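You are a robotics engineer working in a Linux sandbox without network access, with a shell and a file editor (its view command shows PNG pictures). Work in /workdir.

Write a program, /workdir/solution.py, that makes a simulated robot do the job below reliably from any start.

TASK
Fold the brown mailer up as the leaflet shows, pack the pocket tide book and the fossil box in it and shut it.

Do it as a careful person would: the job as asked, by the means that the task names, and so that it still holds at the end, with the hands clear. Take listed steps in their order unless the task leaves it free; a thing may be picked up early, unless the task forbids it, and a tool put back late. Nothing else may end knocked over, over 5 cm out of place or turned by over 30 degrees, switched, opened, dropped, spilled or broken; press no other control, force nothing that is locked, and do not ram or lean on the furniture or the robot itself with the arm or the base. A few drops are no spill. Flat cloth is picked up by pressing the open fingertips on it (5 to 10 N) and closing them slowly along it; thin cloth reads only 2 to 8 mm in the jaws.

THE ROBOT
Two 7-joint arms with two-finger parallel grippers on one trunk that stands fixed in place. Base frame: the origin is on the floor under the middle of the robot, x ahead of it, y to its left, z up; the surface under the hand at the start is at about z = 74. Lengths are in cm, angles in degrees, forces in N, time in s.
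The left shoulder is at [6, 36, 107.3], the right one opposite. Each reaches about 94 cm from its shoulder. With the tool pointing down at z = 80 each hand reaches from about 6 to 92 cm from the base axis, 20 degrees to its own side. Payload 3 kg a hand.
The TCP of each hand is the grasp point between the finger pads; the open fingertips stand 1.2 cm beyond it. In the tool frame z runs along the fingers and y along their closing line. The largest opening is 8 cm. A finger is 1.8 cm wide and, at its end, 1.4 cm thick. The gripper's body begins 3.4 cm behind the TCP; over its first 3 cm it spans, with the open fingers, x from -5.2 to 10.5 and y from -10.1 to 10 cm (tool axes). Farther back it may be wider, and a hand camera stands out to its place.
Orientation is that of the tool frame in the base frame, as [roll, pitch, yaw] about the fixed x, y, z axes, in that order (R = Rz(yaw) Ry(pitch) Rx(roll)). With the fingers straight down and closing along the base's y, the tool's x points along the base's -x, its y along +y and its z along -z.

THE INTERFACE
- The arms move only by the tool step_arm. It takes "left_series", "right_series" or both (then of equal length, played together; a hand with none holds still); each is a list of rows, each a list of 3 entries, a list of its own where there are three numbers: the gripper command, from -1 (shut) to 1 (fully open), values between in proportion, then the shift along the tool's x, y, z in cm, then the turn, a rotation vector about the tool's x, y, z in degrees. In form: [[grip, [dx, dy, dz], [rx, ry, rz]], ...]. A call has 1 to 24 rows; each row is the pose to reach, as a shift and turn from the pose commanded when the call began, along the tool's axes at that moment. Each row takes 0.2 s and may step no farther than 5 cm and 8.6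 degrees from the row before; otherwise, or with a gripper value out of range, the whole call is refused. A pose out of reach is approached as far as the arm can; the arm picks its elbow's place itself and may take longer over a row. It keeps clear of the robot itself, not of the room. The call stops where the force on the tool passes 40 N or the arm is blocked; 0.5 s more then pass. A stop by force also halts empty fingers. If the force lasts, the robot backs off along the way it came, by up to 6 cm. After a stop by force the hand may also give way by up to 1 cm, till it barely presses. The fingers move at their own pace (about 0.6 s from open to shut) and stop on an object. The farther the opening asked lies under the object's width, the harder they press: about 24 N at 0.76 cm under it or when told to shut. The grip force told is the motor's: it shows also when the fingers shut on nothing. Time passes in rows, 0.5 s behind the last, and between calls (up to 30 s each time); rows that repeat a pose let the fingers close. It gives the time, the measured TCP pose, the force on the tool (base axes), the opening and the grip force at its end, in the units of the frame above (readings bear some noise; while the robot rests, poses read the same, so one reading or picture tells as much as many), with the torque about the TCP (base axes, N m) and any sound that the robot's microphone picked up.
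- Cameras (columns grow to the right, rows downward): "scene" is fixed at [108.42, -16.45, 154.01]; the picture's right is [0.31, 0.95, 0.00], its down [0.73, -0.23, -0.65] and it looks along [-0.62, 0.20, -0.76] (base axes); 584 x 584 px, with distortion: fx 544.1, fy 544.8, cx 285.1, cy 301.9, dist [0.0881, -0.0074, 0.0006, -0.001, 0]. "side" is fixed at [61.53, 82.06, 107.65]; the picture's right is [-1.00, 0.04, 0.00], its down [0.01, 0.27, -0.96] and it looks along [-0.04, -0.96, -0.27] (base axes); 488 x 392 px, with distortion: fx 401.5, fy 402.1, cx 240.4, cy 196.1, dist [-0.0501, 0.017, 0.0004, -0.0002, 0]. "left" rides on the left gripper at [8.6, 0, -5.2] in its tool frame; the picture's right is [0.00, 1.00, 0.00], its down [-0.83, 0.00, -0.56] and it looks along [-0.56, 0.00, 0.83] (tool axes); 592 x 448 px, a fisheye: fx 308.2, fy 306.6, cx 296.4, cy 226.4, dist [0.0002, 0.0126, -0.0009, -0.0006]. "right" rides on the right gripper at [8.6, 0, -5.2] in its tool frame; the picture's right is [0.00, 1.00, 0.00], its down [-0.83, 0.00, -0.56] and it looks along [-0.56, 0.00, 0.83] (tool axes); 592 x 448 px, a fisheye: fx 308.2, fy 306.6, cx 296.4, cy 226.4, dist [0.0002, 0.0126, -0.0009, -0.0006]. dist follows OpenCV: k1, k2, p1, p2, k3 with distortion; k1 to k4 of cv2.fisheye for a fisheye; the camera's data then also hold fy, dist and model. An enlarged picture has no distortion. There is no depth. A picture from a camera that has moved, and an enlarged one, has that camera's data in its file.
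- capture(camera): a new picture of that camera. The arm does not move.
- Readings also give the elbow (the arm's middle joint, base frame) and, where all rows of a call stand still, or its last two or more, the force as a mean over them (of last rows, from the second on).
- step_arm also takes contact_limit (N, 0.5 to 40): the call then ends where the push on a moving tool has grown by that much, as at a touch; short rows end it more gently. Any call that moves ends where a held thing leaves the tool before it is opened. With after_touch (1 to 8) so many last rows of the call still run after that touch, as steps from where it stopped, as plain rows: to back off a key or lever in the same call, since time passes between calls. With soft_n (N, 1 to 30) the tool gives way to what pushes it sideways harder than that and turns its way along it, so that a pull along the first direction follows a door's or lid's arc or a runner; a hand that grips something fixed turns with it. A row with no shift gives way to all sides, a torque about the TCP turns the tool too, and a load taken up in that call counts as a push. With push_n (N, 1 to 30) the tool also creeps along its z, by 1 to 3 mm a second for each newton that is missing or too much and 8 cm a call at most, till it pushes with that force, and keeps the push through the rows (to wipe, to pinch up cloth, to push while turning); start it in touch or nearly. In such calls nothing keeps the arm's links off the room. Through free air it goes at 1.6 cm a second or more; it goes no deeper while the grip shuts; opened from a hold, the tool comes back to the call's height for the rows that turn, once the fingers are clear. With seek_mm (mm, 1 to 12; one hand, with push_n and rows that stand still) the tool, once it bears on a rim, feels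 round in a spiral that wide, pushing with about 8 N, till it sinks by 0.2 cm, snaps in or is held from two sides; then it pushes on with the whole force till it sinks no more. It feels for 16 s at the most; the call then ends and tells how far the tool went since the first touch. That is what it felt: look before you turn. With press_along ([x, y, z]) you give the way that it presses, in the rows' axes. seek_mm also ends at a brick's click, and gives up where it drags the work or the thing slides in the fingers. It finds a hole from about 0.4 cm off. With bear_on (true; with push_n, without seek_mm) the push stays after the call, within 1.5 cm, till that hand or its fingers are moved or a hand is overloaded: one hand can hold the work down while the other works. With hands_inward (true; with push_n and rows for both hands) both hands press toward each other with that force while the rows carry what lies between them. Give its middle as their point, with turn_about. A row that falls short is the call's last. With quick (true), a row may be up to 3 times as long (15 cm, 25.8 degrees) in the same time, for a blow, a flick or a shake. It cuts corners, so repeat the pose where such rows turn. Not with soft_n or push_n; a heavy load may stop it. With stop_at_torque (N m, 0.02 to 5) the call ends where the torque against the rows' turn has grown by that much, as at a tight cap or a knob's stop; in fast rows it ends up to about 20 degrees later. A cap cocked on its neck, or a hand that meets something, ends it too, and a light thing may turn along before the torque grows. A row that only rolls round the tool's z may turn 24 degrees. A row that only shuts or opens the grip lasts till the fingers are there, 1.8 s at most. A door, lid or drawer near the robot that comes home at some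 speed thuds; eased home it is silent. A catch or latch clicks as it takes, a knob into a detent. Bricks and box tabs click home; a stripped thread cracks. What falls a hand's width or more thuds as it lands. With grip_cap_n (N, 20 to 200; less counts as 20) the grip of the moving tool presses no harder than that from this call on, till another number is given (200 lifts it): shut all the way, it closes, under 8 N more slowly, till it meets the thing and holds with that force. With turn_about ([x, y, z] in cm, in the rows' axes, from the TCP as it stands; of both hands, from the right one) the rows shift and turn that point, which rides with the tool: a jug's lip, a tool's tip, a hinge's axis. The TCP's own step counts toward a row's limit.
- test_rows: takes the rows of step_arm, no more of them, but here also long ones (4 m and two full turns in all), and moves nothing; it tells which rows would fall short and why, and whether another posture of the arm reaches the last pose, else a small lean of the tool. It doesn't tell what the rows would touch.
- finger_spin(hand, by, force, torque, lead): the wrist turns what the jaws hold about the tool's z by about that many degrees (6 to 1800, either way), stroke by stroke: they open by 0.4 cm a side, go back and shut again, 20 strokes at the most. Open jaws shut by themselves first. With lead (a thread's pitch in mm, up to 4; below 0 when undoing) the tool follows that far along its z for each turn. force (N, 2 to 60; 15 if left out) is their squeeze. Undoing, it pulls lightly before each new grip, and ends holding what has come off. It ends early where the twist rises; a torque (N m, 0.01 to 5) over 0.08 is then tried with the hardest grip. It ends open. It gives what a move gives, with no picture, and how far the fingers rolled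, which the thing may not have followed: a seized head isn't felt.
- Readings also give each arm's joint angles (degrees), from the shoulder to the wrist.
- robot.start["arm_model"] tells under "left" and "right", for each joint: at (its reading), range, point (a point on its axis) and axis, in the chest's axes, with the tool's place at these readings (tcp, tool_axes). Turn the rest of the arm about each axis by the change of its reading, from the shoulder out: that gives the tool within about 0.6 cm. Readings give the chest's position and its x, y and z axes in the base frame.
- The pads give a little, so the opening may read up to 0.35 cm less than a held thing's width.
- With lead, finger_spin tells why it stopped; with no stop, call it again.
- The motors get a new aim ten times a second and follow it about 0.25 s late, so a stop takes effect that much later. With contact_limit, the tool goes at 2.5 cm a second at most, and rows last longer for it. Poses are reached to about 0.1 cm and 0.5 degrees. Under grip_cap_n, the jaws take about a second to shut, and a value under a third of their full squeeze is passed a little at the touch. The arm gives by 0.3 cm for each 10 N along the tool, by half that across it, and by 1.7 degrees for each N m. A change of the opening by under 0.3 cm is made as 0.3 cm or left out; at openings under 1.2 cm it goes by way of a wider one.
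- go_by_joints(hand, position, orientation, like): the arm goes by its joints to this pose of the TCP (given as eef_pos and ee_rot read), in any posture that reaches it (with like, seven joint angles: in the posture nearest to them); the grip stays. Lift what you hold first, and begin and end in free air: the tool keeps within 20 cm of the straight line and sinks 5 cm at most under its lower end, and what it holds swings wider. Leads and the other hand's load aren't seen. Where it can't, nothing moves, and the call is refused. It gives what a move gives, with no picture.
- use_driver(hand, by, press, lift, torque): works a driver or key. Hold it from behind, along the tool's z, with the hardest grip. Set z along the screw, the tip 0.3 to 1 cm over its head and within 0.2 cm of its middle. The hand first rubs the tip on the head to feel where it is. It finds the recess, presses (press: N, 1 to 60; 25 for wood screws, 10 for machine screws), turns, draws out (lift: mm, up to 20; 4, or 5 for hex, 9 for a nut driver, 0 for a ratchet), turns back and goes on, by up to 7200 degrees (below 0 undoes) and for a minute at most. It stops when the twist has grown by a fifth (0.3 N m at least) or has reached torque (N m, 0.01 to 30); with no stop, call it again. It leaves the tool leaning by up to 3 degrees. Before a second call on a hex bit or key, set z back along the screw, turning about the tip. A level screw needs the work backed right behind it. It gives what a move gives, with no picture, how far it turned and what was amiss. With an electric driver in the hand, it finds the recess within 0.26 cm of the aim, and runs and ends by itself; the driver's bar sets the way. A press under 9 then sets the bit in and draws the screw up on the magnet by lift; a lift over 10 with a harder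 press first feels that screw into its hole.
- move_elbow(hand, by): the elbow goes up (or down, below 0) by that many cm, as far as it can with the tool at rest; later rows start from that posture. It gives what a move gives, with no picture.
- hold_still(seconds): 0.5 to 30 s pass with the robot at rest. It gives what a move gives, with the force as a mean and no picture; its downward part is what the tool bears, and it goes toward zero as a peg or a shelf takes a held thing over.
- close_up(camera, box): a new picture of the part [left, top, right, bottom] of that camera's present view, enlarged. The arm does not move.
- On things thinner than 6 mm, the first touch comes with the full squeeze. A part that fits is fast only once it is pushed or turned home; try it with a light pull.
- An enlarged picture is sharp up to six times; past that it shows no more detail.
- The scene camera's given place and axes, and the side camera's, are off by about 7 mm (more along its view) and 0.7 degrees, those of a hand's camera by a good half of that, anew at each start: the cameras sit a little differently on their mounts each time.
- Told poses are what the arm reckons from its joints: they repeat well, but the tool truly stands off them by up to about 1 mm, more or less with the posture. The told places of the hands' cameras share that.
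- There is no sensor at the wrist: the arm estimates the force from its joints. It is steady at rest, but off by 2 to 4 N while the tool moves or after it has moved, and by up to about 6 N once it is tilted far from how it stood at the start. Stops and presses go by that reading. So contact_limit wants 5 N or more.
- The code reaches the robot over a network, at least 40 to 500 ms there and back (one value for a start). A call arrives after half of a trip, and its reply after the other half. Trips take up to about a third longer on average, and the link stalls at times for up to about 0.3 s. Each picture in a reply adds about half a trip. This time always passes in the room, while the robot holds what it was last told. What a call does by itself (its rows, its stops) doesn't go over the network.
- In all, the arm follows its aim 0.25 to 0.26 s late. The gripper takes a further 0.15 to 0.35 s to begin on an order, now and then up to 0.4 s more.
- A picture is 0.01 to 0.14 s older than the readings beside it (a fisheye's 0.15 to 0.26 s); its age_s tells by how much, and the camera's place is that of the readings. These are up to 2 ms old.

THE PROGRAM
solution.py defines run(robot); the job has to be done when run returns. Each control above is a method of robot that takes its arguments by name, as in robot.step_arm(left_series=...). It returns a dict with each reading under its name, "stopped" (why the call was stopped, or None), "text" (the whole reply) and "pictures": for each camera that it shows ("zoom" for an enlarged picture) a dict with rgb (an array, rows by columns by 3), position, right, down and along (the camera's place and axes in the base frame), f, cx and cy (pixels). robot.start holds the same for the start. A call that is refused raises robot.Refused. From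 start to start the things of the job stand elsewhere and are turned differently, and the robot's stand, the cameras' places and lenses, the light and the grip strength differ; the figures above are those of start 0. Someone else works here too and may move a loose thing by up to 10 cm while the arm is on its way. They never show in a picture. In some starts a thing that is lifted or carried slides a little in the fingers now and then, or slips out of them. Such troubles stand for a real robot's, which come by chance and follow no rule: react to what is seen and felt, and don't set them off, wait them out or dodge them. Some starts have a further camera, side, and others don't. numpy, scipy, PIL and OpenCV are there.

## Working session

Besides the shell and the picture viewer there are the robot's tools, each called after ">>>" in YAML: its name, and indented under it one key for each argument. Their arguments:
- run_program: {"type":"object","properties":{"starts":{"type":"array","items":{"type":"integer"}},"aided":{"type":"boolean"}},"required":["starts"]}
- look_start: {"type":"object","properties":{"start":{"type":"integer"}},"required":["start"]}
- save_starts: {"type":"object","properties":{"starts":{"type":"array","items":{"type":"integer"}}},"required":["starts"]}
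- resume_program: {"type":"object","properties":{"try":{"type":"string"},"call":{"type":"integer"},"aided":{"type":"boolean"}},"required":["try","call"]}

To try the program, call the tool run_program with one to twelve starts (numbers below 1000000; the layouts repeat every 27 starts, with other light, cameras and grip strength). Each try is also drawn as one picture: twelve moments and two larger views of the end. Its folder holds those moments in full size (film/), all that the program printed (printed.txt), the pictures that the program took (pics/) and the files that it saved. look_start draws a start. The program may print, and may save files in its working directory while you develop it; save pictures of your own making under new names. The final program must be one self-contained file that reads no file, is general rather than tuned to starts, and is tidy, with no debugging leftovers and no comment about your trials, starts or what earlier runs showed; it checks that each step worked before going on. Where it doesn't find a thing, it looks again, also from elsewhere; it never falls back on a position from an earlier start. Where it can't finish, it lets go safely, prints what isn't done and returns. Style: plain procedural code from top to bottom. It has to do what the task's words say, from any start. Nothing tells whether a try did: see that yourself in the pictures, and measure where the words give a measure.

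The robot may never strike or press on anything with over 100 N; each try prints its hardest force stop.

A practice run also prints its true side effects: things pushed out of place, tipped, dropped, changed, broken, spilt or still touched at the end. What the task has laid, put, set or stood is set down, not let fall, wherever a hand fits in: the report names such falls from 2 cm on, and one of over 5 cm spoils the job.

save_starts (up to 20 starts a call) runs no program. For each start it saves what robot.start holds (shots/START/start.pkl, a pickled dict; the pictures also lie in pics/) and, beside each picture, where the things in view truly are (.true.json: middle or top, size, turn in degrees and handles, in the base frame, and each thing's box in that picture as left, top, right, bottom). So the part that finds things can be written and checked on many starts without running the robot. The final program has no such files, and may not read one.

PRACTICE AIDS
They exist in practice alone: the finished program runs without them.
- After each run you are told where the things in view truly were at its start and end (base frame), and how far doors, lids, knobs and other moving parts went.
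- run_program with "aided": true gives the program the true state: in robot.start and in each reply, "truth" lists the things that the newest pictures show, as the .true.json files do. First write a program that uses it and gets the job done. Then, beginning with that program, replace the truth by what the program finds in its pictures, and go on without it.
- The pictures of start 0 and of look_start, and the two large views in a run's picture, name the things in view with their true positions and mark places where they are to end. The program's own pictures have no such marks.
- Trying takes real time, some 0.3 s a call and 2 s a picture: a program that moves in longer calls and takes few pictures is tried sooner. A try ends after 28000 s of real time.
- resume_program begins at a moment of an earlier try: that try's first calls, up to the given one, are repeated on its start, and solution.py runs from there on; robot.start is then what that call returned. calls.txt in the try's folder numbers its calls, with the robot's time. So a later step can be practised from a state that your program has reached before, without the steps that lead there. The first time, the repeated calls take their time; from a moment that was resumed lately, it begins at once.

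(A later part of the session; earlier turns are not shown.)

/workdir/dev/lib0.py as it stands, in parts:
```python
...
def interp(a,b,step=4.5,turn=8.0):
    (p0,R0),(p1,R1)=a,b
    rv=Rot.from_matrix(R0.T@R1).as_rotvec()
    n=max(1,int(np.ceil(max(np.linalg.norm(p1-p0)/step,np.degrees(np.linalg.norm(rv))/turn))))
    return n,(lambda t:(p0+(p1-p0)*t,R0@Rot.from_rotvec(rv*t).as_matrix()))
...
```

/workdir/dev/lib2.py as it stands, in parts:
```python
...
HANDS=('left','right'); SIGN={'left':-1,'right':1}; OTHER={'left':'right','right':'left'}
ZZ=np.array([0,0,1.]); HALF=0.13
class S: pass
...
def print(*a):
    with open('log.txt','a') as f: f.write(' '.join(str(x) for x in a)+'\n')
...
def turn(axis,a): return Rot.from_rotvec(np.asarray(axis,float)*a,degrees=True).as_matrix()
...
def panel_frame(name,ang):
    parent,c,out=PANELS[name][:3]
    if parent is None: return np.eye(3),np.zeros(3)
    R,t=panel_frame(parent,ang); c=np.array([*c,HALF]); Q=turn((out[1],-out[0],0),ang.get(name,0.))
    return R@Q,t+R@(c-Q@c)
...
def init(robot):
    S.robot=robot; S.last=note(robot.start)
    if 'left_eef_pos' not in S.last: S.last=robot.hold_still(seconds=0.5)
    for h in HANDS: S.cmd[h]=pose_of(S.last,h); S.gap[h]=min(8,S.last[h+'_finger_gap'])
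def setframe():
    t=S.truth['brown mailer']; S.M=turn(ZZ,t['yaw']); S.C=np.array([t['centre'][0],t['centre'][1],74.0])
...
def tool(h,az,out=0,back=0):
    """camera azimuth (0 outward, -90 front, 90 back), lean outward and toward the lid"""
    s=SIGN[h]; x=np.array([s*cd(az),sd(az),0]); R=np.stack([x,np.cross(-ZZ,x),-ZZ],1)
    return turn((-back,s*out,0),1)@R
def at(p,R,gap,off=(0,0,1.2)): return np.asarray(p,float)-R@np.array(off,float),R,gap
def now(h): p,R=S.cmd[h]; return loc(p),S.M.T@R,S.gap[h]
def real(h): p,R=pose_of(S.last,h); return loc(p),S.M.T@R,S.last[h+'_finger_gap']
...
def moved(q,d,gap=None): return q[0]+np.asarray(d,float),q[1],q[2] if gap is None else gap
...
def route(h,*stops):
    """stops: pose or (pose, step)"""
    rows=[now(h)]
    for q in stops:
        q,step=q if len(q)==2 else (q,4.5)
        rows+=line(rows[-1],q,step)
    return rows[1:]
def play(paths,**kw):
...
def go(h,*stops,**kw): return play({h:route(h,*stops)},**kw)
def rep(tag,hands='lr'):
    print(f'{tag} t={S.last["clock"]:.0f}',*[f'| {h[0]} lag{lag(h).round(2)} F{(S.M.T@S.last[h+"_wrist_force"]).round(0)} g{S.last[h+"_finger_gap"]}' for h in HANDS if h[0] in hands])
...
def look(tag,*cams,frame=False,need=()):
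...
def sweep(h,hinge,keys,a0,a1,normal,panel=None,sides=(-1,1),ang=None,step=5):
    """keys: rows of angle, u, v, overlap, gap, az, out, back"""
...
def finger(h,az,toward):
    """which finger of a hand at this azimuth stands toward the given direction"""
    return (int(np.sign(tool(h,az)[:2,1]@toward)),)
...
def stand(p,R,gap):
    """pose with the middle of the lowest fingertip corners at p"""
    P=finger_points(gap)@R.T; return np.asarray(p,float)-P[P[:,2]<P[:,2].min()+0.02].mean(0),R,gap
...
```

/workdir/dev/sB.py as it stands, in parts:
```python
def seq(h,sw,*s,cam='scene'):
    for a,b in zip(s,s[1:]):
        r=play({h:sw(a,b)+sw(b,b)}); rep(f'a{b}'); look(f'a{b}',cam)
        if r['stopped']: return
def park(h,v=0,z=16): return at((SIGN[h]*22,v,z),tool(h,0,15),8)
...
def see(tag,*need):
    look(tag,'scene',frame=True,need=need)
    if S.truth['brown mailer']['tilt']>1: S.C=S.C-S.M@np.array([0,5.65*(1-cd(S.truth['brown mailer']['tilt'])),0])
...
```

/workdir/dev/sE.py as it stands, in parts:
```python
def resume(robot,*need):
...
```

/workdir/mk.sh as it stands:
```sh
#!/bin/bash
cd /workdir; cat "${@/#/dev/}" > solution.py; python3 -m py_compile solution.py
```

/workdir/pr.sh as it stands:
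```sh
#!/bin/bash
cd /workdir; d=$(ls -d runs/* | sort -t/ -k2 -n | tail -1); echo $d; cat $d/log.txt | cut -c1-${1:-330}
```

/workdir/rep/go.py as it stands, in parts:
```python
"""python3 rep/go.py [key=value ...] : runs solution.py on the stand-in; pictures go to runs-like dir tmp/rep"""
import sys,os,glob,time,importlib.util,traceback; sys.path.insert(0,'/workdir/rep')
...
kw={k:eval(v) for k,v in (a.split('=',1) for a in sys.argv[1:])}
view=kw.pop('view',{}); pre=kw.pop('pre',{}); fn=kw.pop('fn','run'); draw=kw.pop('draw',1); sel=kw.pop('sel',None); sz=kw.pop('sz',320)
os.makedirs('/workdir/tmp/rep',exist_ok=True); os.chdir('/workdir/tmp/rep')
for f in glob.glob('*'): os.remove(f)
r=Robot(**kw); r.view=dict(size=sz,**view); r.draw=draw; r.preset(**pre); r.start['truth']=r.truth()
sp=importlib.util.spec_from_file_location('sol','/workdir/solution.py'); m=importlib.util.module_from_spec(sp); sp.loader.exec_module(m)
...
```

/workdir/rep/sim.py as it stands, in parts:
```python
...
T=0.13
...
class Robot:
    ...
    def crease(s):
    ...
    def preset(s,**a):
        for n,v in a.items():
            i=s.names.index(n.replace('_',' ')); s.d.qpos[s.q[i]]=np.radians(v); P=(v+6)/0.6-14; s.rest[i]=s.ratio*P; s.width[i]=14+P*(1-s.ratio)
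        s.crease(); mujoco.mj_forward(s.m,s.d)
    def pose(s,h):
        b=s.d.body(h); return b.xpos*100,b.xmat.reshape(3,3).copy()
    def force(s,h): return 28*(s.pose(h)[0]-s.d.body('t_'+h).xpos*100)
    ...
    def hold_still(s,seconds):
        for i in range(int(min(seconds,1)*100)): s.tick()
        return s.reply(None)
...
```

View /workdir/tmp/m.png

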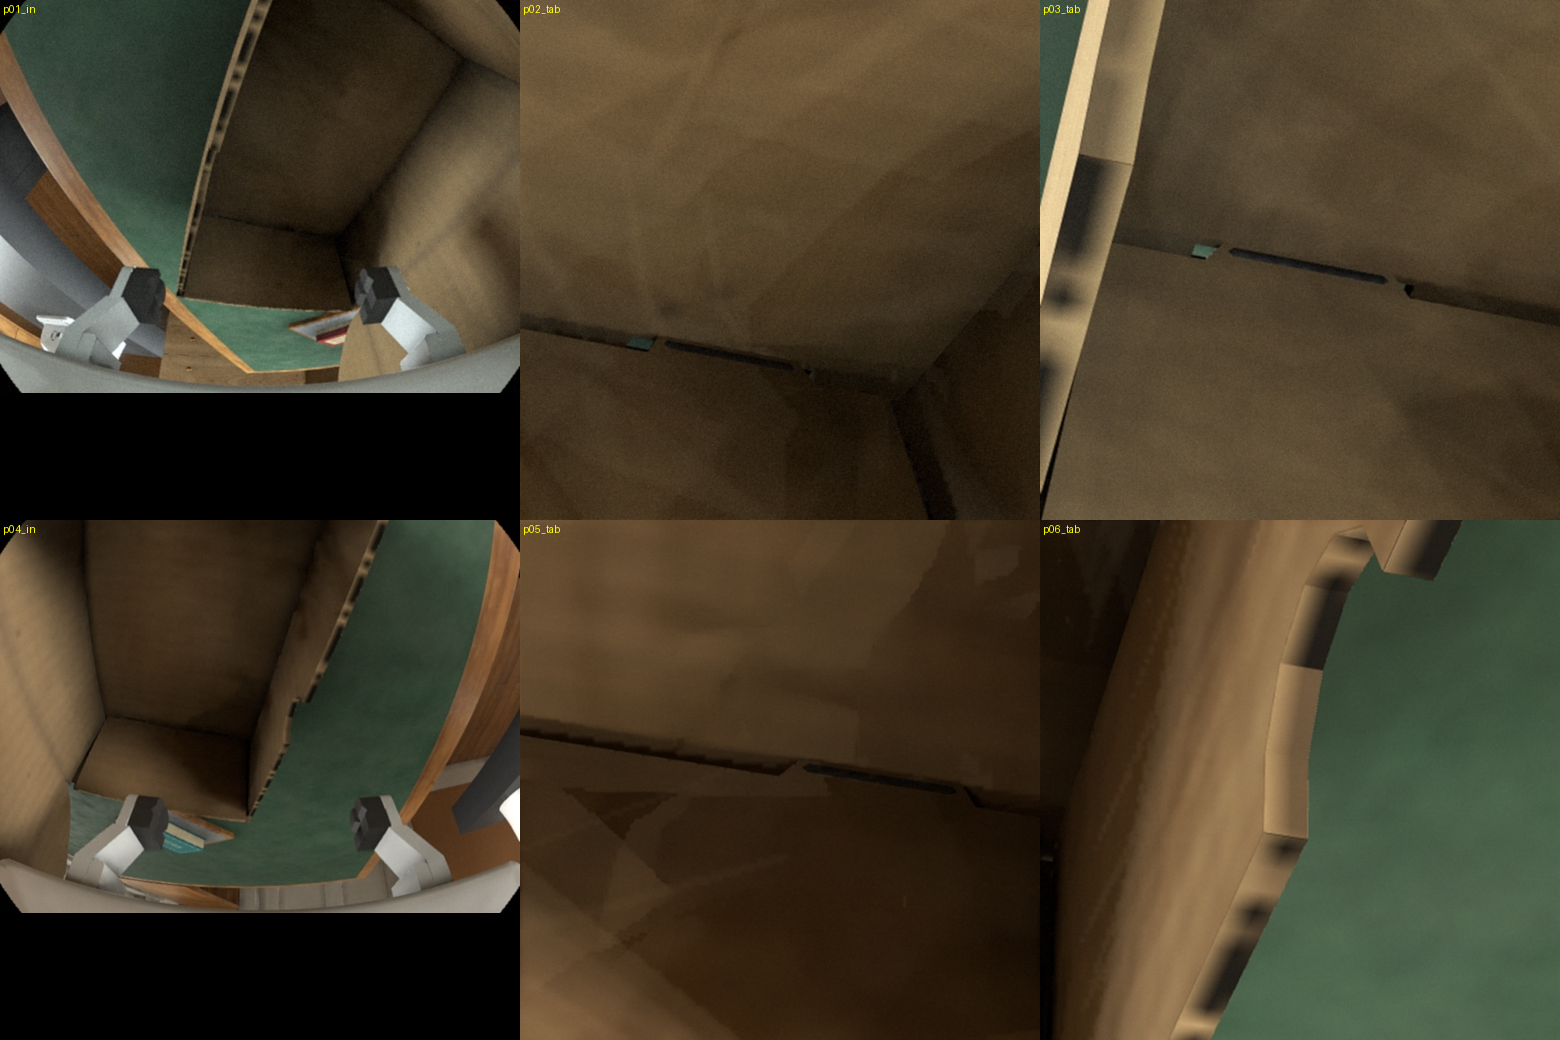

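```bash
cd /workdir && cat >> dev/sE.py <<'E'
def seat(h,v=-0.4):
    s=SIGN[h]; R=tool(h,-90); T=lambda z,g: at((s*8.42,v,z),R,g)
    go(h,T(9,3),(T(2.3,3),1.3),T(2.3,0),T(2.3,0),T(2.3,0),T(2.3,0)); rep('pinch',h[0]); look('seat',OTHER[h])
    for z in (2.0,1.7,1.4,1.1,0.8):
        r=go(h,(T(z,0),0.15)); rep(f'seat {z}',h[0]); look('seat',OTHER[h])
        if r['stopped'] or S.ang[h+' wall top']>85: break
    print(r['text'],list(r))
    go(h,moved(now(h),(0,0,0),3),moved(now(h),(0,0,0),3),(T(9,3),1.5)); see('seated')
E
cat > dev/t.py <<'E'
def run(robot):
    resume(robot)
    seat('left'); go('left',park('left',-4)); seat('right'); go('right',park('right',-4)); look('end','left','right','scene')
E
./mk.sh lib2.py sB.py sE.py t.py
```

```text
(no output)
```

>>> resume_program:
  try: "052_start0"
  call: 286
  aided: true

```text
start 0: the program ran to its end; ended at 554 s after 35 calls; force stops 0; side effects: none; picture: runs/054_start0/film.png
truly, at the start (base frame, cm): brown mailer middle [49.6, 3.9, 74.1], turned -98.0 degrees; pocket tide book middle [64.6, 28.4, 75.6], turned 113.0 degrees; brown mailer inside top [50.0, 3.8, 74.3], turned -98.0 degrees; fossil box middle [55.1, -28.9, 75.6], turned -147.0 degrees; brown mailer left inner wall middle [52.2, 22.0, 74.1], turned to 0.0 degrees (shut 90.0, open 0.0); brown mailer left wall top middle [51.7, 18.8, 74.1], turned to 0.0 degrees (shut 90.0, open 0.0); brown mailer left outer wall middle [51.3, 15.5, 74.1], turned to -0.0 degrees (shut 90.0, open 0.0); brown mailer left back ear middle [59.5, 13.5, 74.1], turned to 0.0 degrees (shut 90.0, open 0.0); loan board middle [64.6, 28.4, 74.4], turned 29.0 degrees; brown mailer left front ear middle [42.8, 15.9, 74.1], turned to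 -0.0 degrees (shut 90.0, open 0.0); brown mailer left lid wing middle [67.9, 11.1, 74.1], turned to 0.0 degrees (shut 90.0, open 0.0); brown mailer right back ear middle [56.4, -8.2, 74.1], turned to 0.0 degrees (shut 90.0, open 0.0); brown mailer back wall middle [58.1, 2.6, 74.1], turned to -0.0 degrees (shut 90.0, open 0.0); brown mailer right lid wing middle [65.1, -8.4, 74.1], turned to 0.0 degrees (shut 90.0, open 0.0); brown mailer right inner wall middle [46.9, -14.3, 74.1], turned to 0.0 degrees (shut 90.0, open 0.0); brown mailer right wall top middle [47.4, -11.1, 74.1], turned to 0.0 degrees (shut 90.0, open 0.0)
truly, at the end (base frame, cm): brown mailer middle [50.0, 4.0, 74.1], turned -100.0 degrees; pocket tide book middle [64.6, 28.4, 75.6], turned 113.0 degrees; fossil box middle [55.1, -28.9, 75.6], turned -147.0 degrees; brown mailer left lid wing middle [57.5, 12.7, 85.6], turned to 0.2 degrees (shut 90.0, open 0.0); brown mailer right lid wing middle [54.1, -6.7, 85.6], turned to -0.0 degrees (shut 90.0, open 0.0); brown mailer left wall top middle [51.5, 12.4, 80.1], turned to 80.3 degrees (shut 90.0, open 0.0); brown mailer right wall top middle [48.5, -4.4, 80.1], turned to 81.2 degrees (shut 90.0, open 0.0); brown mailer left front ear middle [48.3, 13.0, 77.0], turned to 89.5 degrees (shut 90.0, open 0.0); brown mailer left outer wall middle [51.5, 12.7, 77.1], turned to 89.6 degrees (shut 90.0, open 0.0); brown mailer right front ear middle [45.4, -3.8, 77.0], turned to 89.5 degrees (shut 90.0, open 0.0); brown mailer right outer wall middle [48.5, -4.7, 77.1], turned to 89.6 degrees (shut 90.0, open 0.0); brown mailer left inner wall middle [51.4, 12.0, 77.3], turned to 98.9 degrees (shut 90.0, open 0.0); brown mailer right inner wall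 middle [48.6, -4.0, 77.3], turned to 98.0 degrees (shut 90.0, open 0.0); brown mailer left back ear middle [54.6, 11.9, 77.0], turned to 89.5 degrees (shut 90.0, open 0.0); brown mailer right back ear middle [51.7, -4.9, 77.0], turned to 89.5 degrees (shut 90.0, open 0.0); loan board middle [64.6, 28.4, 74.4], turned 29.0 degrees
truly, parts that move: brown mailer left inner wall turns from 90 (shut) to 0 (open) degrees: 0 at the start, 0 to 110.9 on the way, 98.9 at the end; brown mailer left wall top turns from 90 (shut) to 0 (open) degrees: 0 at the start, 0 to 80.3 on the way, 80.3 at the end; brown mailer left outer wall turns from 90 (shut) to 0 (open) degrees: -0 at the start, -0 to 90.4 on the way, 89.6 at the end; brown mailer left back ear turns from 90 (shut) to 0 (open) degrees: 0 at the start, 0 to 90 on the way, 89.5 at the end; brown mailer left front ear turns from 90 (shut) to 0 (open) degrees: -0 at the start, -0 to 89.9 on the way, 89.5 at the end; brown mailer left lid wing turns from 90 (shut) to 0 (open) degrees: 0 at the start, 0 to 0.2 on the way, 0.2 at the end; brown mailer right back ear turns from 90 (shut) to 0 (open) degrees: 0 at the start, 0 to 89.8 on the way, 89.5 at the end; brown mailer back wall turns from 90 (shut) to 0 (open) degrees: -0 at the start, -0 to 89.1 on the way, 89.1 at the end
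```

```bash
cd /workdir && ./pr.sh 300 | grep -v -E '^(left_|right_|chest)' | cut -c1-300
```

```text
runs/054_start0
state from /workdir/runs/052_start0/state.pkl 503.3
  [0 r] M[0.  0.  0.1] y-100.0 t0 LbE=90 LfE=90 Li=106 Lo=90 Ltop=70 RbE=90 RfE=90 Ri=108 Ro=90 Rtop=70 ?
pinch t=512 | l lag[ 0.02 -0.   -0.1 ] F[-1. -1.  0.] g0.91
  [1 seat] M[0.1  0.02 0.2 ] y-100.0 t0 b=86 f=90 LbE=90 LfE=90 Li=111 Lo=90 Ltop=69 RfE=90 Ri=108 Rtop=70
seat 2.0 t=514 | l lag[0.04 0.02 0.19] F[-2. -4.  8.] g0.91
  [2 seat] M[0.1  0.02 0.1 ] y-100.0 t0 b=86 f=90 LbE=90 LfE=90 Li=111 Lo=90 Ltop=69 RfE=90 Ri=108 Rtop=70
seat 1.7 t=516 | l lag[0.05 0.03 0.49] F[-3. -6. 14.] g0.91
  [3 seat] M[0.1  0.02 0.1 ] y-100.0 t0 b=86 f=90 LbE=90 LfE=90 Li=111 Lo=90 Ltop=69 RfE=90 Ri=108 Rtop=70
seat 1.4 t=518 | l lag[0.06 0.04 0.78] F[-4. -8. 20.] g0.91
  [4 seat] M[0.1  0.02 0.1 ] y-100.0 t0 b=86 f=90 LbE=90 LfE=90 Li=110 Lo=90 Ltop=70 RfE=90 Ri=108 Rtop=70
  !! heard: click, click
  SOUND ['heard: click, click'] ['stopped', 'text', 'clock', 'chest position', 'chest axes', 'heard', 'truth', 'pictures']
seat 1.1 t=519 | l lag[0.06 0.04 0.94] F[ -4. -10.  24.] g0.94
  [5 seat] M[0.1  0.02 0.1 ] y-100.0 t0 b=86 f=90 LbE=90 LfE=90 Li=100 Lo=90 Ltop=80 RfE=90 Ri=108 Rtop=70
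seat 0.8 t=521 | l lag[0.05 0.09 1.05] F[-4. -9. 26.] g0.94
  [6 seat] M[0.1  0.02 0.1 ] y-100.0 t0 b=87 f=90 LbE=90 LfE=90 Li=100 Lo=90 Ltop=80 RfE=90 Ri=108 Rtop=70
clock: 521.2
left joints allow a turn about the tool's z of: [270.0, -140.0]
  [7 seated] M[0.2  0.03 0.1 ] y-100.0 t0 b=87 f=90 LbE=90 LfE=90 Li=99 Lo=90 Ltop=80 Ri=108 Rtop=70 ?
pinch t=535 | r lag[-0.08 -0.02 -0.02] F[ 2.  0. -2.] g0.94
  [8 seat] M[-0.2  -0.03  0.2 ] y-100.0 t0 b=87 f=90 LfE=90 Li=99 Ltop=80 RbE=90 RfE=90 Ri=109 Ro=90 Rtop=71
seat 2.0 t=537 | r lag[-0.08 -0.01  0.28] F[ 4. -2.  6.] g0.91
  [9 seat] M[-0.2  -0.03  0.1 ] y-100.0 t0 b=88 f=90 LfE=90 Li=99 Ltop=80 RbE=90 RfE=90 Ri=109 Ro=90 Rtop=71
seat 1.7 t=539 | r lag[-0.09 -0.01  0.58] F[ 5. -3. 13.] g0.91
  [10 seat] M[-0.2  -0.03  0.1 ] y-100.0 t0 b=88 f=90 LfE=90 Li=99 Ltop=80 RbE=90 RfE=90 Ri=109 Ro=90 Rtop=71
seat 1.4 t=541 | r lag[-0.09 -0.    0.83] F[ 6. -5. 20.] g0.94
  [11 seat] M[-0.2  -0.03  0.2 ] y-100.0 t0 b=88 f=90 LfE=90 Li=99 Ltop=80 RbE=90 RfE=90 Ri=105 Ro=90 Rtop=75
  !! heard: click, click
  SOUND ['heard: click, click'] ['stopped', 'text', 'clock', 'chest position', 'chest axes', 'heard', 'truth', 'pictures']
seat 1.1 t=542 | r lag[-0.14  0.01  0.96] F[ 9. -5. 26.] g0.94
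  [12 seat] M[-0.2  -0.03  0.2 ] y-100.0 t0 b=89 f=90 LfE=90 Li=99 Ltop=80 RbE=90 RfE=90 Ri=100 Ro=90 Rtop=80
seat 0.8 t=544 | r lag[-0.14  0.06  1.09] F[ 7. -4. 26.] g0.94
  [13 seat] M[-0.2  -0.03  0.2 ] y-100.0 t0 b=89 f=90 LfE=90 Li=99 Ltop=80 RbE=90 RfE=90 Ri=100 Ro=90 Rtop=81
clock: 544.2
right joints allow a turn about the tool's z of: [110.0, -300.0]
  [14 seated] M[-0.21  0.06  0.1 ] y-100.0 t0 b=89 f=90 Li=99 Ltop=80 RbE=90 RfE=90 Ri=98 Ro=90 Rtop=81 ?
  [17 end] M[0.  0.  0.1] y-100.0 t0 LbE=90 LfE=90 Li=99 Lo=90 Ltop=80 RbE=90 RfE=90 Ri=98 Ro=90 Rtop=81
```

```bash
cd /workdir && tail -1 runs/054_start0/calls.txt; python3 - <<'E'
s=open('rep/sim.py').read()
s=s.replace("    def pose(s,h):\n","""    def formed(s):
        s.preset(front_wall=89.5,back_wall=89.5,left_front_ear=90,left_back_ear=90,right_front_ear=90,right_back_ear=90,left_outer_wall=90,right_outer_wall=90,left_wall_top=90,right_wall_top=90,left_inner_wall=90,right_inner_wall=90)
        s.latched={'left','right'}; s.crease()
    def pose(s,h):
""")
open('rep/sim.py','w').write(s)
s=open('rep/go.py').read()
s=s.replace("view=kw.pop","formed=kw.pop('formed',0); view=kw.pop").replace("r.preset(**pre);","formed and r.formed(); r.preset(**pre);")
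open('rep/go.py','w').write(s)
E
cat > dev/sG.py <<'E'
def hold_side(o,v=-3.6,force=8):
    s=SIGN[o]; R=tool(o,-90,0,-18); T=lambda z,g: at((s*8.45,v-(z-4)*0.33,z),R,g)
    go(o,moved(T(8,3),(s*3,-2,3)),T(8,3),(T(4,3),1.3),T(4,0),T(4,0),T(4,0),(moved(T(4,0),-ZZ*force/26),0.15)); rep('held',o[0])
def let_side(o):
    s=SIGN[o]; q=real(o); q=(q[0],now(o)[1],0)
    go(o,(q,0.3),moved(q,(0,0,0),3),moved(q,(0,0,0),3),(moved(q,(0,-1.7,5),3),2),moved(q,(s*8,-4,8),3)); go(o,park(o,-4))
def wing(h,top=140):
    s=SIGN[h]; name=h+' lid wing'; ang={k:S.ang.get(k,0) for k in('back wall','lid')}; a0=S.ang.get(name,0)
    keys=[(a,s*12.58,16.7,o,g,0,75,0) for a,o,g in((0,1.3,6),(60,1.3,6),(90,1.5,5),(105,1.3,4.2),(120,1.3,3.7),(140,1.3,2.85),(160,1.3,1.8))]
    sw=lambda a,b: sweep(h,name,keys,a,b,(s,0),sides=finger(h,0,(0,-1)),ang=ang,step=7)
    q=sw(a0,a0)[0]; go(h,moved(q,(s*6,1.5,2)),(moved(q,(0,1.5,0)),1.5),(q,0.6))
    seq(h,sw,a0,30,90,top,70,cam='scene'); go(h,(moved(now(h),(s*3,0,0)),1.5),moved(now(h),(s*8,0,2))); go(h,park(h,-4)); see('wing',name,'lid')
def crease_tuck(h,top=38,u=2):
    s=SIGN[h]; ang={k:S.ang.get(k,0) for k in('back wall','lid')}
    def P(b,d,g):
        Q,t=panel_frame('tuck flap',{**ang,'tuck flap':b}); return at(t+Q@np.array([s*u,22.35+d,HALF]),Q@turn((1,0,0),-90)@tool(h,0),g)
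    go(h,moved(P(0,8,4),(s*12,0,0)),P(0,8,4),(P(0,2.2,4),1.5),P(0,2.2,0),P(0,2.2,0),P(0,2.2,0)); rep('pinch'); look('pinch')
    play({h:[P(b,2.2,0) for b in np.linspace(0,top,12)]}); rep('creased'); look('creased')
    play({h:[P(b,2.2,0) for b in np.linspace(top,18,4)]}); go(h,P(18,2.2,4),P(18,2.2,4),(P(18,7,4),2)); see('free','tuck flap','lid')
def shut(h,u=0,peak=112):
    s=SIGN[h]; R=tool(h,0); w=S.ang['back wall']; B=finger(h,0,(0,-1))[0]
    def pt(panel,th,b,d,z=0):
        Q,t=panel_frame(panel,{'back wall':w,'lid':th,'tuck flap':b}); return t+Q@np.array([u,d,z])
    def chord(th,b): return at(pt('tuck flap',th,b,27.45,HALF)+ZZ*HALF,R,7,(0,B*(3.5+np.interp(b,[20,75],[0.7,1.0])),1.2))
    def V(th,b,d):
        p=pt('tuck flap',th,b,22.35+d); a=pt('lid',th,b,11.5); c=pt('lid',th,b,22.35); A=a+(c-a)*(p[2]-a[2])/(c[2]-a[2]); g=A[1]-p[1]
        return at(p,R,g,(0,B*g/2,1.2))
    th0,b0=S.ang.get('lid',0),S.ang['tuck flap']; q=chord(th0,b0)
    go(h,moved(q,(0,0,4)),(moved(q,(0,0,0.6)),1.2),(q,0.3))
    for a,b in((b0,45),(45,80)):
        play({h:[chord(np.interp(x,[b0,80],[th0,8]),x) for x in np.linspace(a,b,9)]}); rep(f'chord {b}'); look('chord')
    K=np.array([(8,95,4.0),(10,peak,3.8),(30,peak,3.4),(50,peak,3.0),(60,108,2.8),(68,104,2.5),(73,98,2.0)])
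    for a,b in zip(np.r_[K[:1],K],K):
        r=play({h:[V(*(a+(b-a)*t)) for t in np.linspace(0,1,6)]}); rep(f'V {b}',h[0]); look('V')
        if r['stopped']: return
    q=now(h); go(h,(moved(q,(0,-0.5,0),7.5),0.5),moved(q,(0,-0.5,0),7.5),(moved(q,(0,-0.5,6),7.5),1)); see('in','lid','tuck flap')
def press_lid(h,force=20):
    th=S.ang['lid']; R=tool(h,-90)
    def P(th):
        Q,t=panel_frame('lid',{'back wall':S.ang['back wall'],'lid':th}); return stand(t+Q@np.array([0,21.9,0]),R,5)
    go(h,moved(P(th),(0,0,4)),(P(th),0.6)); play({h:[P(a) for a in np.linspace(th,90,10)]}); rep('down'); look('down')
    go(h,(moved(P(90),-ZZ*force/26),0.15)); rep('pressed'); look('pressed'); S.robot.hold_still(seconds=10)
    go(h,(moved(P(90),ZZ*5),0.6)); go(h,park(h,-4)); see('shut','lid')
E
cat > dev/t.py <<'E'
def local(robot):
    init(robot); setframe(); play({h:route(h,park(h,-4)) for h in HANDS}); see('a'); lid()
def lid():
    hold_side('right'); look('h','right',frame=True); wing('left'); let_side('right'); see('x'); hold_side('left'); look('h','left',frame=True); wing('right')
    crease_tuck('right'); let_side('left'); see('y','tuck flap','lid'); shut('right'); press_lid('right')
def run(robot):
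    resume(robot); lid()
E
./mk.sh lib2.py sB.py sE.py sG.py t.py; python3 rep/go.py lo=-60 formed=1 "items=[('a',(50,6.5,75.2),(7.6,5.2,1.7),-8),('b',(49.3,0.8,75.2),(6.6,4.8,1.7),-8)]" "fn='local'" "view=dict(az=200,el=20,half=20,centre=(0,0,11))" sz=260 | sed -e 's/LbE=90 //; s/LfE=90 //; s/RbE=90 //; s/RfE=90 //; s/Li=.. Lo=.. Ltop=.. //; s/Ri=.. Ro=.. Rtop=..//' | cut -c1-170
```

```text
321 553.4 s capture
  [0 a] M[0.   0.   0.13] y-98.0 t0 b=90 f=90  ?
held t=8 | r lag[-0.   -0.    0.29] F[-0. -0.  8.] g0.94
  [1 h] M[-0.01 -0.    0.13] y-98.0 t0 b=89 f=89 RbE=88 RfE=88  ?
a30 t=14 | l lag[-0.04  0.08  0.  ] F[-1.  2.  0.] g5.96 | r lag[ 0.02 -0.06  0.2 ] F[ 1. -2.  5.] g0.94
  [2 a30] M[-0.07 -0.15  0.2 ] y-97.0 t1 b=91 f=89 Li=90 LW=13 Lo=90 Ltop=90 lid=6 RbE=88 RfE=88 
a90 t=17 | l lag[-0.11  0.06 -0.  ] F[-3.  2. -0.] g4.97 | r lag[ 0.11 -0.04  0.15] F[ 3. -1.  4.] g0.94
  [3 a90] M[ 0.05 -0.05  0.43] y-97.7 t2 b=91 f=89 Li=90 LW=82 Lo=90 Ltop=90 lid=7 RbE=89 RfE=89 
a140 t=19 | l lag[-0.15 -0.    0.03] F[-4. -0.  1.] g2.85 | r lag[ 0.15 -0.01  0.11] F[ 4. -0.  3.] g0.94
  [4 a140] M[0.18 0.08 0.39] y-98.7 t2 b=91 f=89 Li=90 LW=136 Lo=90 Ltop=90 lid=2 
a70 t=22 | l lag[ 0. -0.  0.] F[-0.  0. -0.] g5.67 | r lag[ 0.01 -0.    0.09] F[ 0. -0.  2.] g0.93
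  [5 a70] M[ 0.   -0.01  0.13] y-98.0 t0 b=87 f=89 Li=90 LW=77 Lo=90 Ltop=90 RbE=88 RfE=88 
  [6 wing] M[-0.    0.03  0.13] y-98.0 t0 b=87 f=89 Li=90 LW=77 Lo=90 Ltop=90 RbE=88 RfE=88  ?
  [7 x] M[0.01 0.01 0.13] y-98.0 t0 b=87 f=89 Li=90 LW=77 Lo=90 Ltop=90 RbE=88 RfE=88  ?
held t=36 | l lag[ 0.   -0.    0.29] F[-0. -0.  8.] g0.94
  [8 h] M[0.01 0.01 0.13] y-98.0 t0 b=87 f=89 LbE=88 LfE=88 Li=90 LW=77 Lo=90 Ltop=90 RbE=88 RfE=88  ?
  !! HIT near left_block~left lid wing 0.5
a30 t=41 | l lag[-0.03 -0.04  0.19] F[-1. -1.  5.] g0.94 | r lag[0.04 0.07 0.  ] F[1. 2. 0.] g5.97
  [9 a30] M[ 0.05 -0.11  0.19] y-98.8 t0 b=91 f=89 LbE=88 LfE=88 Li=90 LW=77 Lo=90 Ltop=90 lid=5 RbE=88 RfE=88 Ri=90 RW=11 Ro=90 Rtop=90
  !! HIT near left_block~left lid wing 0.3
a90 t=44 | l lag[-0.12 -0.02  0.15] F[-3. -0.  4.] g0.95 | r lag[ 0.11  0.04 -0.  ] F[ 3.  1. -0.] g4.98
  [10 a90] M[-0.07 -0.03  0.43] y-98.1 t2 b=91 f=89 Li=90 LW=77 Lo=91 Ltop=90 lid=4 RbE=88 RfE=88 Ri=90 RW=82 Ro=90 Rtop=90
  !! HIT near left_block~left lid wing 0.5
a140 t=47 | l lag[-0.15 -0.02  0.12] F[-4. -1.  3.] g0.94 | r lag[ 0.15 -0.01  0.01] F[ 4. -0.  0.] g2.86
  [11 a140] M[-0.19  0.1   0.4 ] y-97.2 t2 b=91 f=89 Li=90 LW=77 Lo=92 Ltop=90 RbE=88 RfE=88 Ri=90 RW=140 Ro=90 Rtop=90
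a70 t=50 | l lag[ 0.   -0.    0.09] F[ 0. -0.  2.] g0.93 | r lag[-0.  0. -0.] F[ 0.  0. -0.] g5.67
  [12 a70] M[0.01 0.01 0.13] y-98.0 t0 b=86 f=89 LbE=88 LfE=88 Li=90 LW=77 Lo=90 Ltop=90 RbE=88 RfE=88 Ri=90 RW=79 Ro=90 Rtop=90
  [13 wing] M[0.   0.04 0.13] y-98.0 t0 b=86 f=89 LbE=88 LfE=88 Li=90 LW=77 Lo=90 Ltop=90 RbE=88 RfE=88 Ri=90 RW=79 Ro=90 Rtop=90 ?
pinch t=56 | l lag[ 0.   -0.    0.04] F[0. 0. 1.] g0.93 | r lag[-0.01  0.01  0.  ] F[-0.  0.  0.] g0.25
  [14 pinch] M[0.01 0.03 0.13] y-97.9 t0 b=86 f=89 LbE=88 LfE=88 Li=90 LW=77 Lo=90 Ltop=90 RbE=88 RfE=88 Ri=90 RW=79 Ro=90 Rtop=90
creased t=59 | l lag[0.01 0.04 0.06] F[0. 1. 2.] g0.94 | r lag[-0.01 -0.03 -0.02] F[-0. -1. -0.] g0.25
  [15 creased] M[0.   0.19 0.21] y-97.9 t1 b=84 f=89 LbE=88 LfE=88 Li=90 LW=76 Lo=90 Ltop=90 lid=5 RbE=88 RfE=88 Ri=90 RW=78 Ro=90 Rtop=90 tuck=35
  [16 free] M[0.   0.07 0.13] y-97.9 t0 b=84 f=89 LbE=88 LfE=88 Li=90 LW=76 Lo=90 Ltop=90 lid=2 RbE=88 RfE=88 Ri=90 RW=78 Ro=90 Rtop=90 tuck=15 ?
  [17 y] M[-0.    0.01  0.13] y-97.9 t0 b=84 f=89 LbE=88 LfE=88 Li=90 LW=76 Lo=90 Ltop=90 lid=2 RbE=88 RfE=88 Ri=90 RW=78 Ro=90 Rtop=90 tuck=15 ?
chord 45 t=71 | l lag[-0. -0.  0.] F[ 0. -0. -0.] g8.0 | r lag[-0.   -0.03  0.26] F[-0. -1.  7.] g7.01
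  [18 chord] M[0.   0.   0.13] y-97.9 t0 b=84 f=89 LbE=88 LfE=88 Li=90 LW=76 Lo=90 Ltop=90 lid=4 RbE=88 RfE=88 Ri=90 RW=78 Ro=90 Rtop=90 tuck=40
chord 80 t=74 | l lag[-0. -0.  0.] F[ 0. -0. -0.] g8.0 | r lag[ 0.   -0.02  0.13] F[-0. -1.  4.] g7.01
  [19 chord] M[0.   0.   0.13] y-97.9 t0 b=84 f=89 LbE=88 LfE=88 Li=90 LW=76 Lo=90 Ltop=90 lid=4 RbE=88 RfE=88 Ri=90 RW=78 Ro=90 Rtop=90 tuck=82
V [ 8. 95.  4.] t=75 | r lag[-0.   -0.02  0.14] F[-0. -1.  4.] g4.23
  [20 V] M[0.   0.   0.13] y-97.9 t0 b=85 f=89 LbE=88 LfE=88 Li=90 LW=76 Lo=90 Ltop=90 lid=7 RbE=88 RfE=88 Ri=90 RW=78 Ro=90 Rtop=90 tuck=94
V [ 10.  112.    3.8] t=77 | r lag[-0.   -0.01  0.27] F[-0. -0.  7.] g3.83
  [21 V] M[0.   0.   0.13] y-97.9 t0 b=86 f=89 LbE=88 LfE=88 Li=90 LW=76 Lo=90 Ltop=90 lid=7 RbE=88 RfE=88 Ri=90 RW=78 Ro=90 Rtop=90 tuck=109
V [ 30.  112.    3.4] t=79 | r lag[-0.01 -0.02  0.33] F[-0. -1.  9.] g3.79
  [22 V] M[0.   0.   0.13] y-97.9 t0 b=91 f=89 LbE=88 LfE=88 Li=90 LW=76 Lo=90 Ltop=90 lid=18 RbE=88 RfE=88 Ri=90 RW=78 Ro=90 Rtop=90 tuck=114
V [ 50. 112.   3.] t=80 | r lag[-0.   -0.09  0.34] F[-0. -3.  9.] g4.22
  [23 V] M[0.   0.04 0.13] y-97.9 t0 b=91 f=89 LbE=88 LfE=88 Li=90 LW=85 Lo=90 Ltop=90 lid=38 RbE=88 RfE=88 Ri=90 RW=85 Ro=90 Rtop=90 tuck=116
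V [ 60.  108.    2.8] t=82 | r lag[-0.   -0.1   0.29] F[ 0. -3.  8.] g4.95
  [24 V] M[0.01 0.18 0.13] y-98.0 t0 b=84 f=89 LbE=88 LfE=88 Li=90 LW=86 Lo=90 Ltop=90 lid=60 RbE=88 RfE=88 Ri=90 RW=86 Ro=90 Rtop=90 tuck=98
V [ 68.  104.    2.5] t=84 | r lag[ 0.  -0.1  0.2] F[ 0. -3.  6.] g5.61
  [25 V] M[0.02 0.31 0.13] y-98.0 t0 b=81 f=89 LbE=88 LfE=88 Li=90 LW=86 Lo=90 Ltop=90 lid=72 RbE=88 RfE=88 Ri=90 RW=86 Ro=90 Rtop=90 tuck=84
V [73. 98.  2.] t=86 | r lag[-0.   -0.06  0.2 ] F[-0. -2.  6.] g5.62
  [26 V] M[0.02 0.31 0.13] y-98.0 t0 b=82 f=89 LbE=88 LfE=88 Li=90 LW=86 Lo=90 Ltop=90 lid=75 RbE=88 RfE=88 Ri=90 RW=86 Ro=90 Rtop=90 tuck=79
  [27 in] M[0.02 0.32 0.13] y-98.0 t0 b=91 f=89 LbE=88 LfE=88 Li=90 LW=86 Lo=90 Ltop=90 lid=59 RbE=88 RfE=88 Ri=90 RW=86 Ro=90 Rtop=90 tuck=65 ?
down t=94 | l lag[-0. -0.  0.] F[ 0. -0. -0.] g8.0 | r lag[-0.   -0.05  0.5 ] F[-0. -1. 14.] g5.0
  [28 down] M[0.   0.14 0.13] y-98.0 t0 b=91 f=91 LbE=88 LfE=88 Li=90 LW=86 Lo=90 Ltop=90 lid=87 RbE=88 RfE=88 Ri=90 RW=86 Ro=90 Rtop=90 tuck=39
pressed t=96 | l lag[-0. -0.  0.] F[ 0. -0. -0.] g8.0 | r lag[-0.   -0.05  1.03] F[-0. -1. 29.] g5.0
  [29 pressed] M[0.   0.14 0.13] y-98.0 t0 b=91 f=91 LbE=88 LfE=88 Li=90 LW=86 Lo=90 Ltop=90 lid=89 RbE=88 RfE=88 Ri=90 RW=86 Ro=90 Rtop=90 tuck=17
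  [30 shut] M[0.   0.14 0.13] y-98.0 t0 b=91 f=91 LbE=88 LfE=88 Li=90 LW=86 Lo=90 Ltop=90 lid=71 RbE=88 RfE=88 Ri=90 RW=86 Ro=90 Rtop=90 tuck=42 ?

sim 103s real 66s peak 33N
```

```bash
cd /workdir && python3 - <<'E'
s=open('dev/sG.py').read()
s=s[:s.index('def shut(')]+'''def shut(h,u=0,peak=112,d=3.9,force=20):
    s=SIGN[h]; B=finger(h,0,(0,-1))[0]; w0=S.ang['back wall']
    def pt(panel,th,b,d,z=0,w=90):
        Q,t=panel_frame(panel,{'back wall':w,'lid':th,'tuck flap':b}); return t+Q@np.array([u,d,z])
    def chord(th,b,w): return at(pt('tuck flap',th,b,27.45,HALF,w)+ZZ*HALF,tool(h,0),7,(0,B*(3.5+np.interp(b,[20,75],[0.7,1.1])),1.2))
    def V(th,b,loose=0):
        p=pt('tuck flap',th,b,22.35+d); e=pt('lid',th,b,22.35-d)-p; g=np.linalg.norm(e)
        return at(p,tool(h,0,0,np.degrees(np.arctan2(-e[2],e[1]))),g+loose,(0,B*(g+loose)/2,1.2))
    def A(th,lean,g): return at(pt('lid',th,0,22.35-d),tool(h,0,0,lean),g,(0,-B*g/2,1.2))
    def do(tag,rows):
        r=play({h:rows}); rep(tag,h[0]); look(tag); return r['stopped']
    th0,b0=S.ang.get('lid',0),S.ang['tuck flap']; q=chord(th0,b0,w0)
    go(h,moved(q,(0,0,4)),(moved(q,(0,0,0.6)),1.2),(q,0.3))
    do('chord',[chord(th0+(8-th0)*t,b0+(84-b0)*t,w0+(90-w0)*t) for t in np.linspace(0,1,18)])
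    do('V',[V(10+2*t,90+(peak-90)*t,1.5*(1-t)) for t in np.linspace(0,1,8)])
    do('V40',[V(a,peak) for a in np.linspace(12,40,10)])
    do('V62',[V(a,peak) for a in np.linspace(40,62,8)])
    do('V69',[V(a,peak) for a in np.linspace(62,69,4)])
    lean=-(69+peak/2-90); g=now(h)[2]
    do('open',[A(69+3*t,lean,g+2*t) for t in np.linspace(0,1,6)])
    do('down',[A(72+18*t,lean*(1-t),g+2+(6-g)*t) for t in np.linspace(0,1,12)])
    q=now(h); do('pressed',route(h,(moved(q,-ZZ*force/26),0.15))); S.robot.hold_still(seconds=10)
    go(h,(moved(q,ZZ*5),0.6)); go(h,park(h,-4)); see('shut','lid')
'''
open('dev/sG.py','w').write(s)
E
cat > dev/t.py <<'E'
def local(robot):
    init(robot); setframe(); play({h:route(h,park(h,-4)) for h in HANDS}); see('a'); shut('right')
def lid():
    hold_side('right'); look('h','right',frame=True); wing('left'); let_side('right'); see('x'); hold_side('left'); look('h','left',frame=True); wing('right')
    crease_tuck('right'); let_side('left'); see('y','tuck flap','lid','back wall'); shut('right')
def run(robot):
    resume(robot); S.ang['back wall']=89; lid(); robot.hold_still(seconds=20); look('end','left','right','scene')
E
cat > flt.sh <<'E'
sed -E -e 's/(LbE|LfE|RbE|RfE|Lo|Ro|Li|Ri|Ltop|Rtop)=(8[0-9]|9[0-9]) ?//g' | cut -c1-${1:-170}
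E
chmod +x flt.sh; ./mk.sh lib2.py sB.py sE.py sG.py t.py; python3 rep/go.py lo=-60 formed=1 "pre=dict(left_lid_wing=78,right_lid_wing=78,tuck_flap=16)" "items=[('a',(50,6.5,75.2),(7.6,5.2,1.7),-8),('b',(49.3,0.8,75.2),(6.6,4.8,1.7),-8)]" "fn='local'" "view=dict(az=185,el=10,half=16,centre=(0,-2,12))" sz=260 | ./flt.sh
```

```text
  [0 a] M[0.   0.   0.13] y-98.0 t0 b=90 f=90 LW=78 RW=78 tuck=16 ?
chord t=10 | r lag[-0.   -0.03  0.13] F[-0. -1.  4.] g7.01
  [1 chord] M[0.   0.   0.13] y-98.0 t0 b=89 f=89 LW=78 lid=6 RW=78 tuck=87
V t=13 | r lag[-0.    0.01  0.  ] F[0. 0. 0.] g4.7
  [2 V] M[ 0.   -0.73  0.13] y-98.0 t0 b=91 f=89 LW=78 lid=4 RW=78 tuck=117
V40 t=16 | r lag[ 0.   -0.04  0.43] F[-0. -1. 12.] g4.73
  [3 V40] M[-0.   -0.91  0.13] y-98.0 t0 b=91 f=89 LW=83 lid=30 RW=83 tuck=119
V62 t=18 | r lag[-0.   -0.12  0.27] F[ 0. -3.  7.] g4.73
  [4 V62] M[ 0.   -0.88  0.13] y-98.0 t0 b=89 f=89 LW=86 lid=58 RW=86 tuck=119
V69 t=19 | r lag[ 0.   -0.12  0.23] F[ 0. -3.  6.] g4.71
  [5 V69] M[ 0.   -0.88  0.13] y-98.0 t0 b=88 f=89 LW=86 lid=67 RW=86 tuck=119
open t=21 | r lag[-0.   -0.08  0.4 ] F[-0. -2. 11.] g6.51
  [6 open] M[ 0.01 -0.15  0.13] y-98.0 t0 b=91 f=80 LW=86 lid=69 RW=86 tuck=93
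down t=24 | r lag[ 0.   -0.03  0.15] F[-0. -1.  4.] g7.99
  [7 down] M[ 0.01 -0.11  0.13] y-98.0 t0 b=91 f=80 LW=86 lid=88 RW=86 tuck=88
pressed t=25 | r lag[ 0.   -0.05  0.38] F[ 0. -1. 11.] g7.98
  [8 pressed] M[ 0.01 -0.11  0.13] y-98.0 t0 b=91 f=80 LW=86 lid=92 RW=86 tuck=85
  [9 shut] M[ 0.01 -0.11  0.13] y-98.0 t0 b=91 f=80 LW=86 lid=92 RW=86 tuck=85 ?

sim 31s real 11s peak 24N
```

>>> resume_program:
  try: "054_start0"
  call: 321
  aided: true

```text
start 0: the program ran to its end; ended at 708 s after 69 calls; force stops 4, the hardest at 63 N; side effects: none; picture: runs/055_start0/film.png
truly, at the start (base frame, cm): brown mailer middle [49.6, 3.9, 74.1], turned -98.0 degrees; pocket tide book middle [64.6, 28.4, 75.6], turned 113.0 degrees; brown mailer inside top [50.0, 3.8, 74.3], turned -98.0 degrees; fossil box middle [55.1, -28.9, 75.6], turned -147.0 degrees; brown mailer left inner wall middle [52.2, 22.0, 74.1], turned to 0.0 degrees (shut 90.0, open 0.0); brown mailer left wall top middle [51.7, 18.8, 74.1], turned to 0.0 degrees (shut 90.0, open 0.0); brown mailer left outer wall middle [51.3, 15.5, 74.1], turned to -0.0 degrees (shut 90.0, open 0.0); brown mailer left back ear middle [59.5, 13.5, 74.1], turned to 0.0 degrees (shut 90.0, open 0.0); loan board middle [64.6, 28.4, 74.4], turned 29.0 degrees; brown mailer left front ear middle [42.8, 15.9, 74.1], turned to -0.0 degrees (shut 90.0, open 0.0); brown mailer left lid wing middle [67.9, 11.1, 74.1], turned to 0.0 degrees (shut 90.0, open 0.0); brown mailer right back ear middle [56.4, -8.2, 74.1], turned to 0.0 degrees (shut 90.0, open 0.0); brown mailer back wall middle [58.1, 2.6, 74.1], turned to -0.0 degrees (shut 90.0, open 0.0); brown mailer right lid wing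 middle [65.1, -8.4, 74.1], turned to 0.0 degrees (shut 90.0, open 0.0); brown mailer right inner wall middle [46.9, -14.3, 74.1], turned to 0.0 degrees (shut 90.0, open 0.0); brown mailer right wall top middle [47.4, -11.1, 74.1], turned to 0.0 degrees (shut 90.0, open 0.0)
truly, at the end (base frame, cm): brown mailer middle [47.4, 5.0, 74.2], turned -100.0 degrees; pocket tide book middle [64.2, 29.1, 75.6], turned 105.0 degrees; fossil box middle [55.1, -28.9, 75.6], turned -147.0 degrees; brown mailer left lid wing middle [51.1, 12.8, 84.9], turned to 73.4 degrees (shut 90.0, open 0.0); brown mailer right lid wing middle [48.1, -3.5, 84.9], turned to 76.7 degrees (shut 90.0, open 0.0); brown mailer left wall top middle [48.9, 13.4, 80.0], turned to 94.9 degrees (shut 90.0, open 0.0); brown mailer right wall top middle [45.8, -3.4, 80.0], turned to 94.9 degrees (shut 90.0, open 0.0); brown mailer left outer wall middle [49.0, 13.7, 77.1], turned to 89.6 degrees (shut 90.0, open 0.0); brown mailer left front ear middle [45.8, 13.9, 77.0], turned to 89.5 degrees (shut 90.0, open 0.0); brown mailer left inner wall middle [48.8, 13.1, 77.1], turned to 85.3 degrees (shut 90.0, open 0.0); brown mailer right outer wall middle [45.8, -3.7, 77.1], turned to 89.6 degrees (shut 90.0, open 0.0); brown mailer right front ear middle [42.7, -2.8, 77.0], turned to 89.5 degrees (shut 90.0, open 0.0); brown mailer right inner wall middle [45.9, -3.1, 77.1], turned to 85.4 degrees (shut 90.0, open 0.0); brown mailer right back ear middle [48.9, -3.9, 77.0], turned to 89.5 degrees (shut 90.0, open 0.0); brown mailer tuck flap middle [47.7, 4.9, 90.8], turned to 72.8 degrees (shut 90.0, open 0.0); loan board middle [64.6, 28.4, 74.4], turned 29.0 degrees
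truly, parts that move: brown mailer left inner wall turns from 90 (shut) to 0 (open) degrees: 0 at the start, 0 to 110.9 on the way, 85.3 at the end; brown mailer left wall top turns from 90 (shut) to 0 (open) degrees: 0 at the start, 0 to 95 on the way, 94.9 at the end; brown mailer left outer wall turns from 90 (shut) to 0 (open) degrees: -0 at the start, -0 to 90.4 on the way, 89.6 at the end; brown mailer left back ear turns from 90 (shut) to 0 (open) degrees: 0 at the start, 0 to 90 on the way, 89.5 at the end; brown mailer left front ear turns from 90 (shut) to 0 (open) degrees: -0 at the start, -0 to 90 on the way, 89.5 at the end; brown mailer left lid wing turns from 90 (shut) to 0 (open) degrees: 0 at the start, 0 to 141.7 on the way, 73.4 at the end; brown mailer right back ear turns from 90 (shut) to 0 (open) degrees: 0 at the start, 0 to 90 on the way, 89.5 at the end; brown mailer back wall turns from 90 (shut) to 0 (open) degrees: -0 at the start, -0 to 91.3 on the way, 90.2 at the end
```

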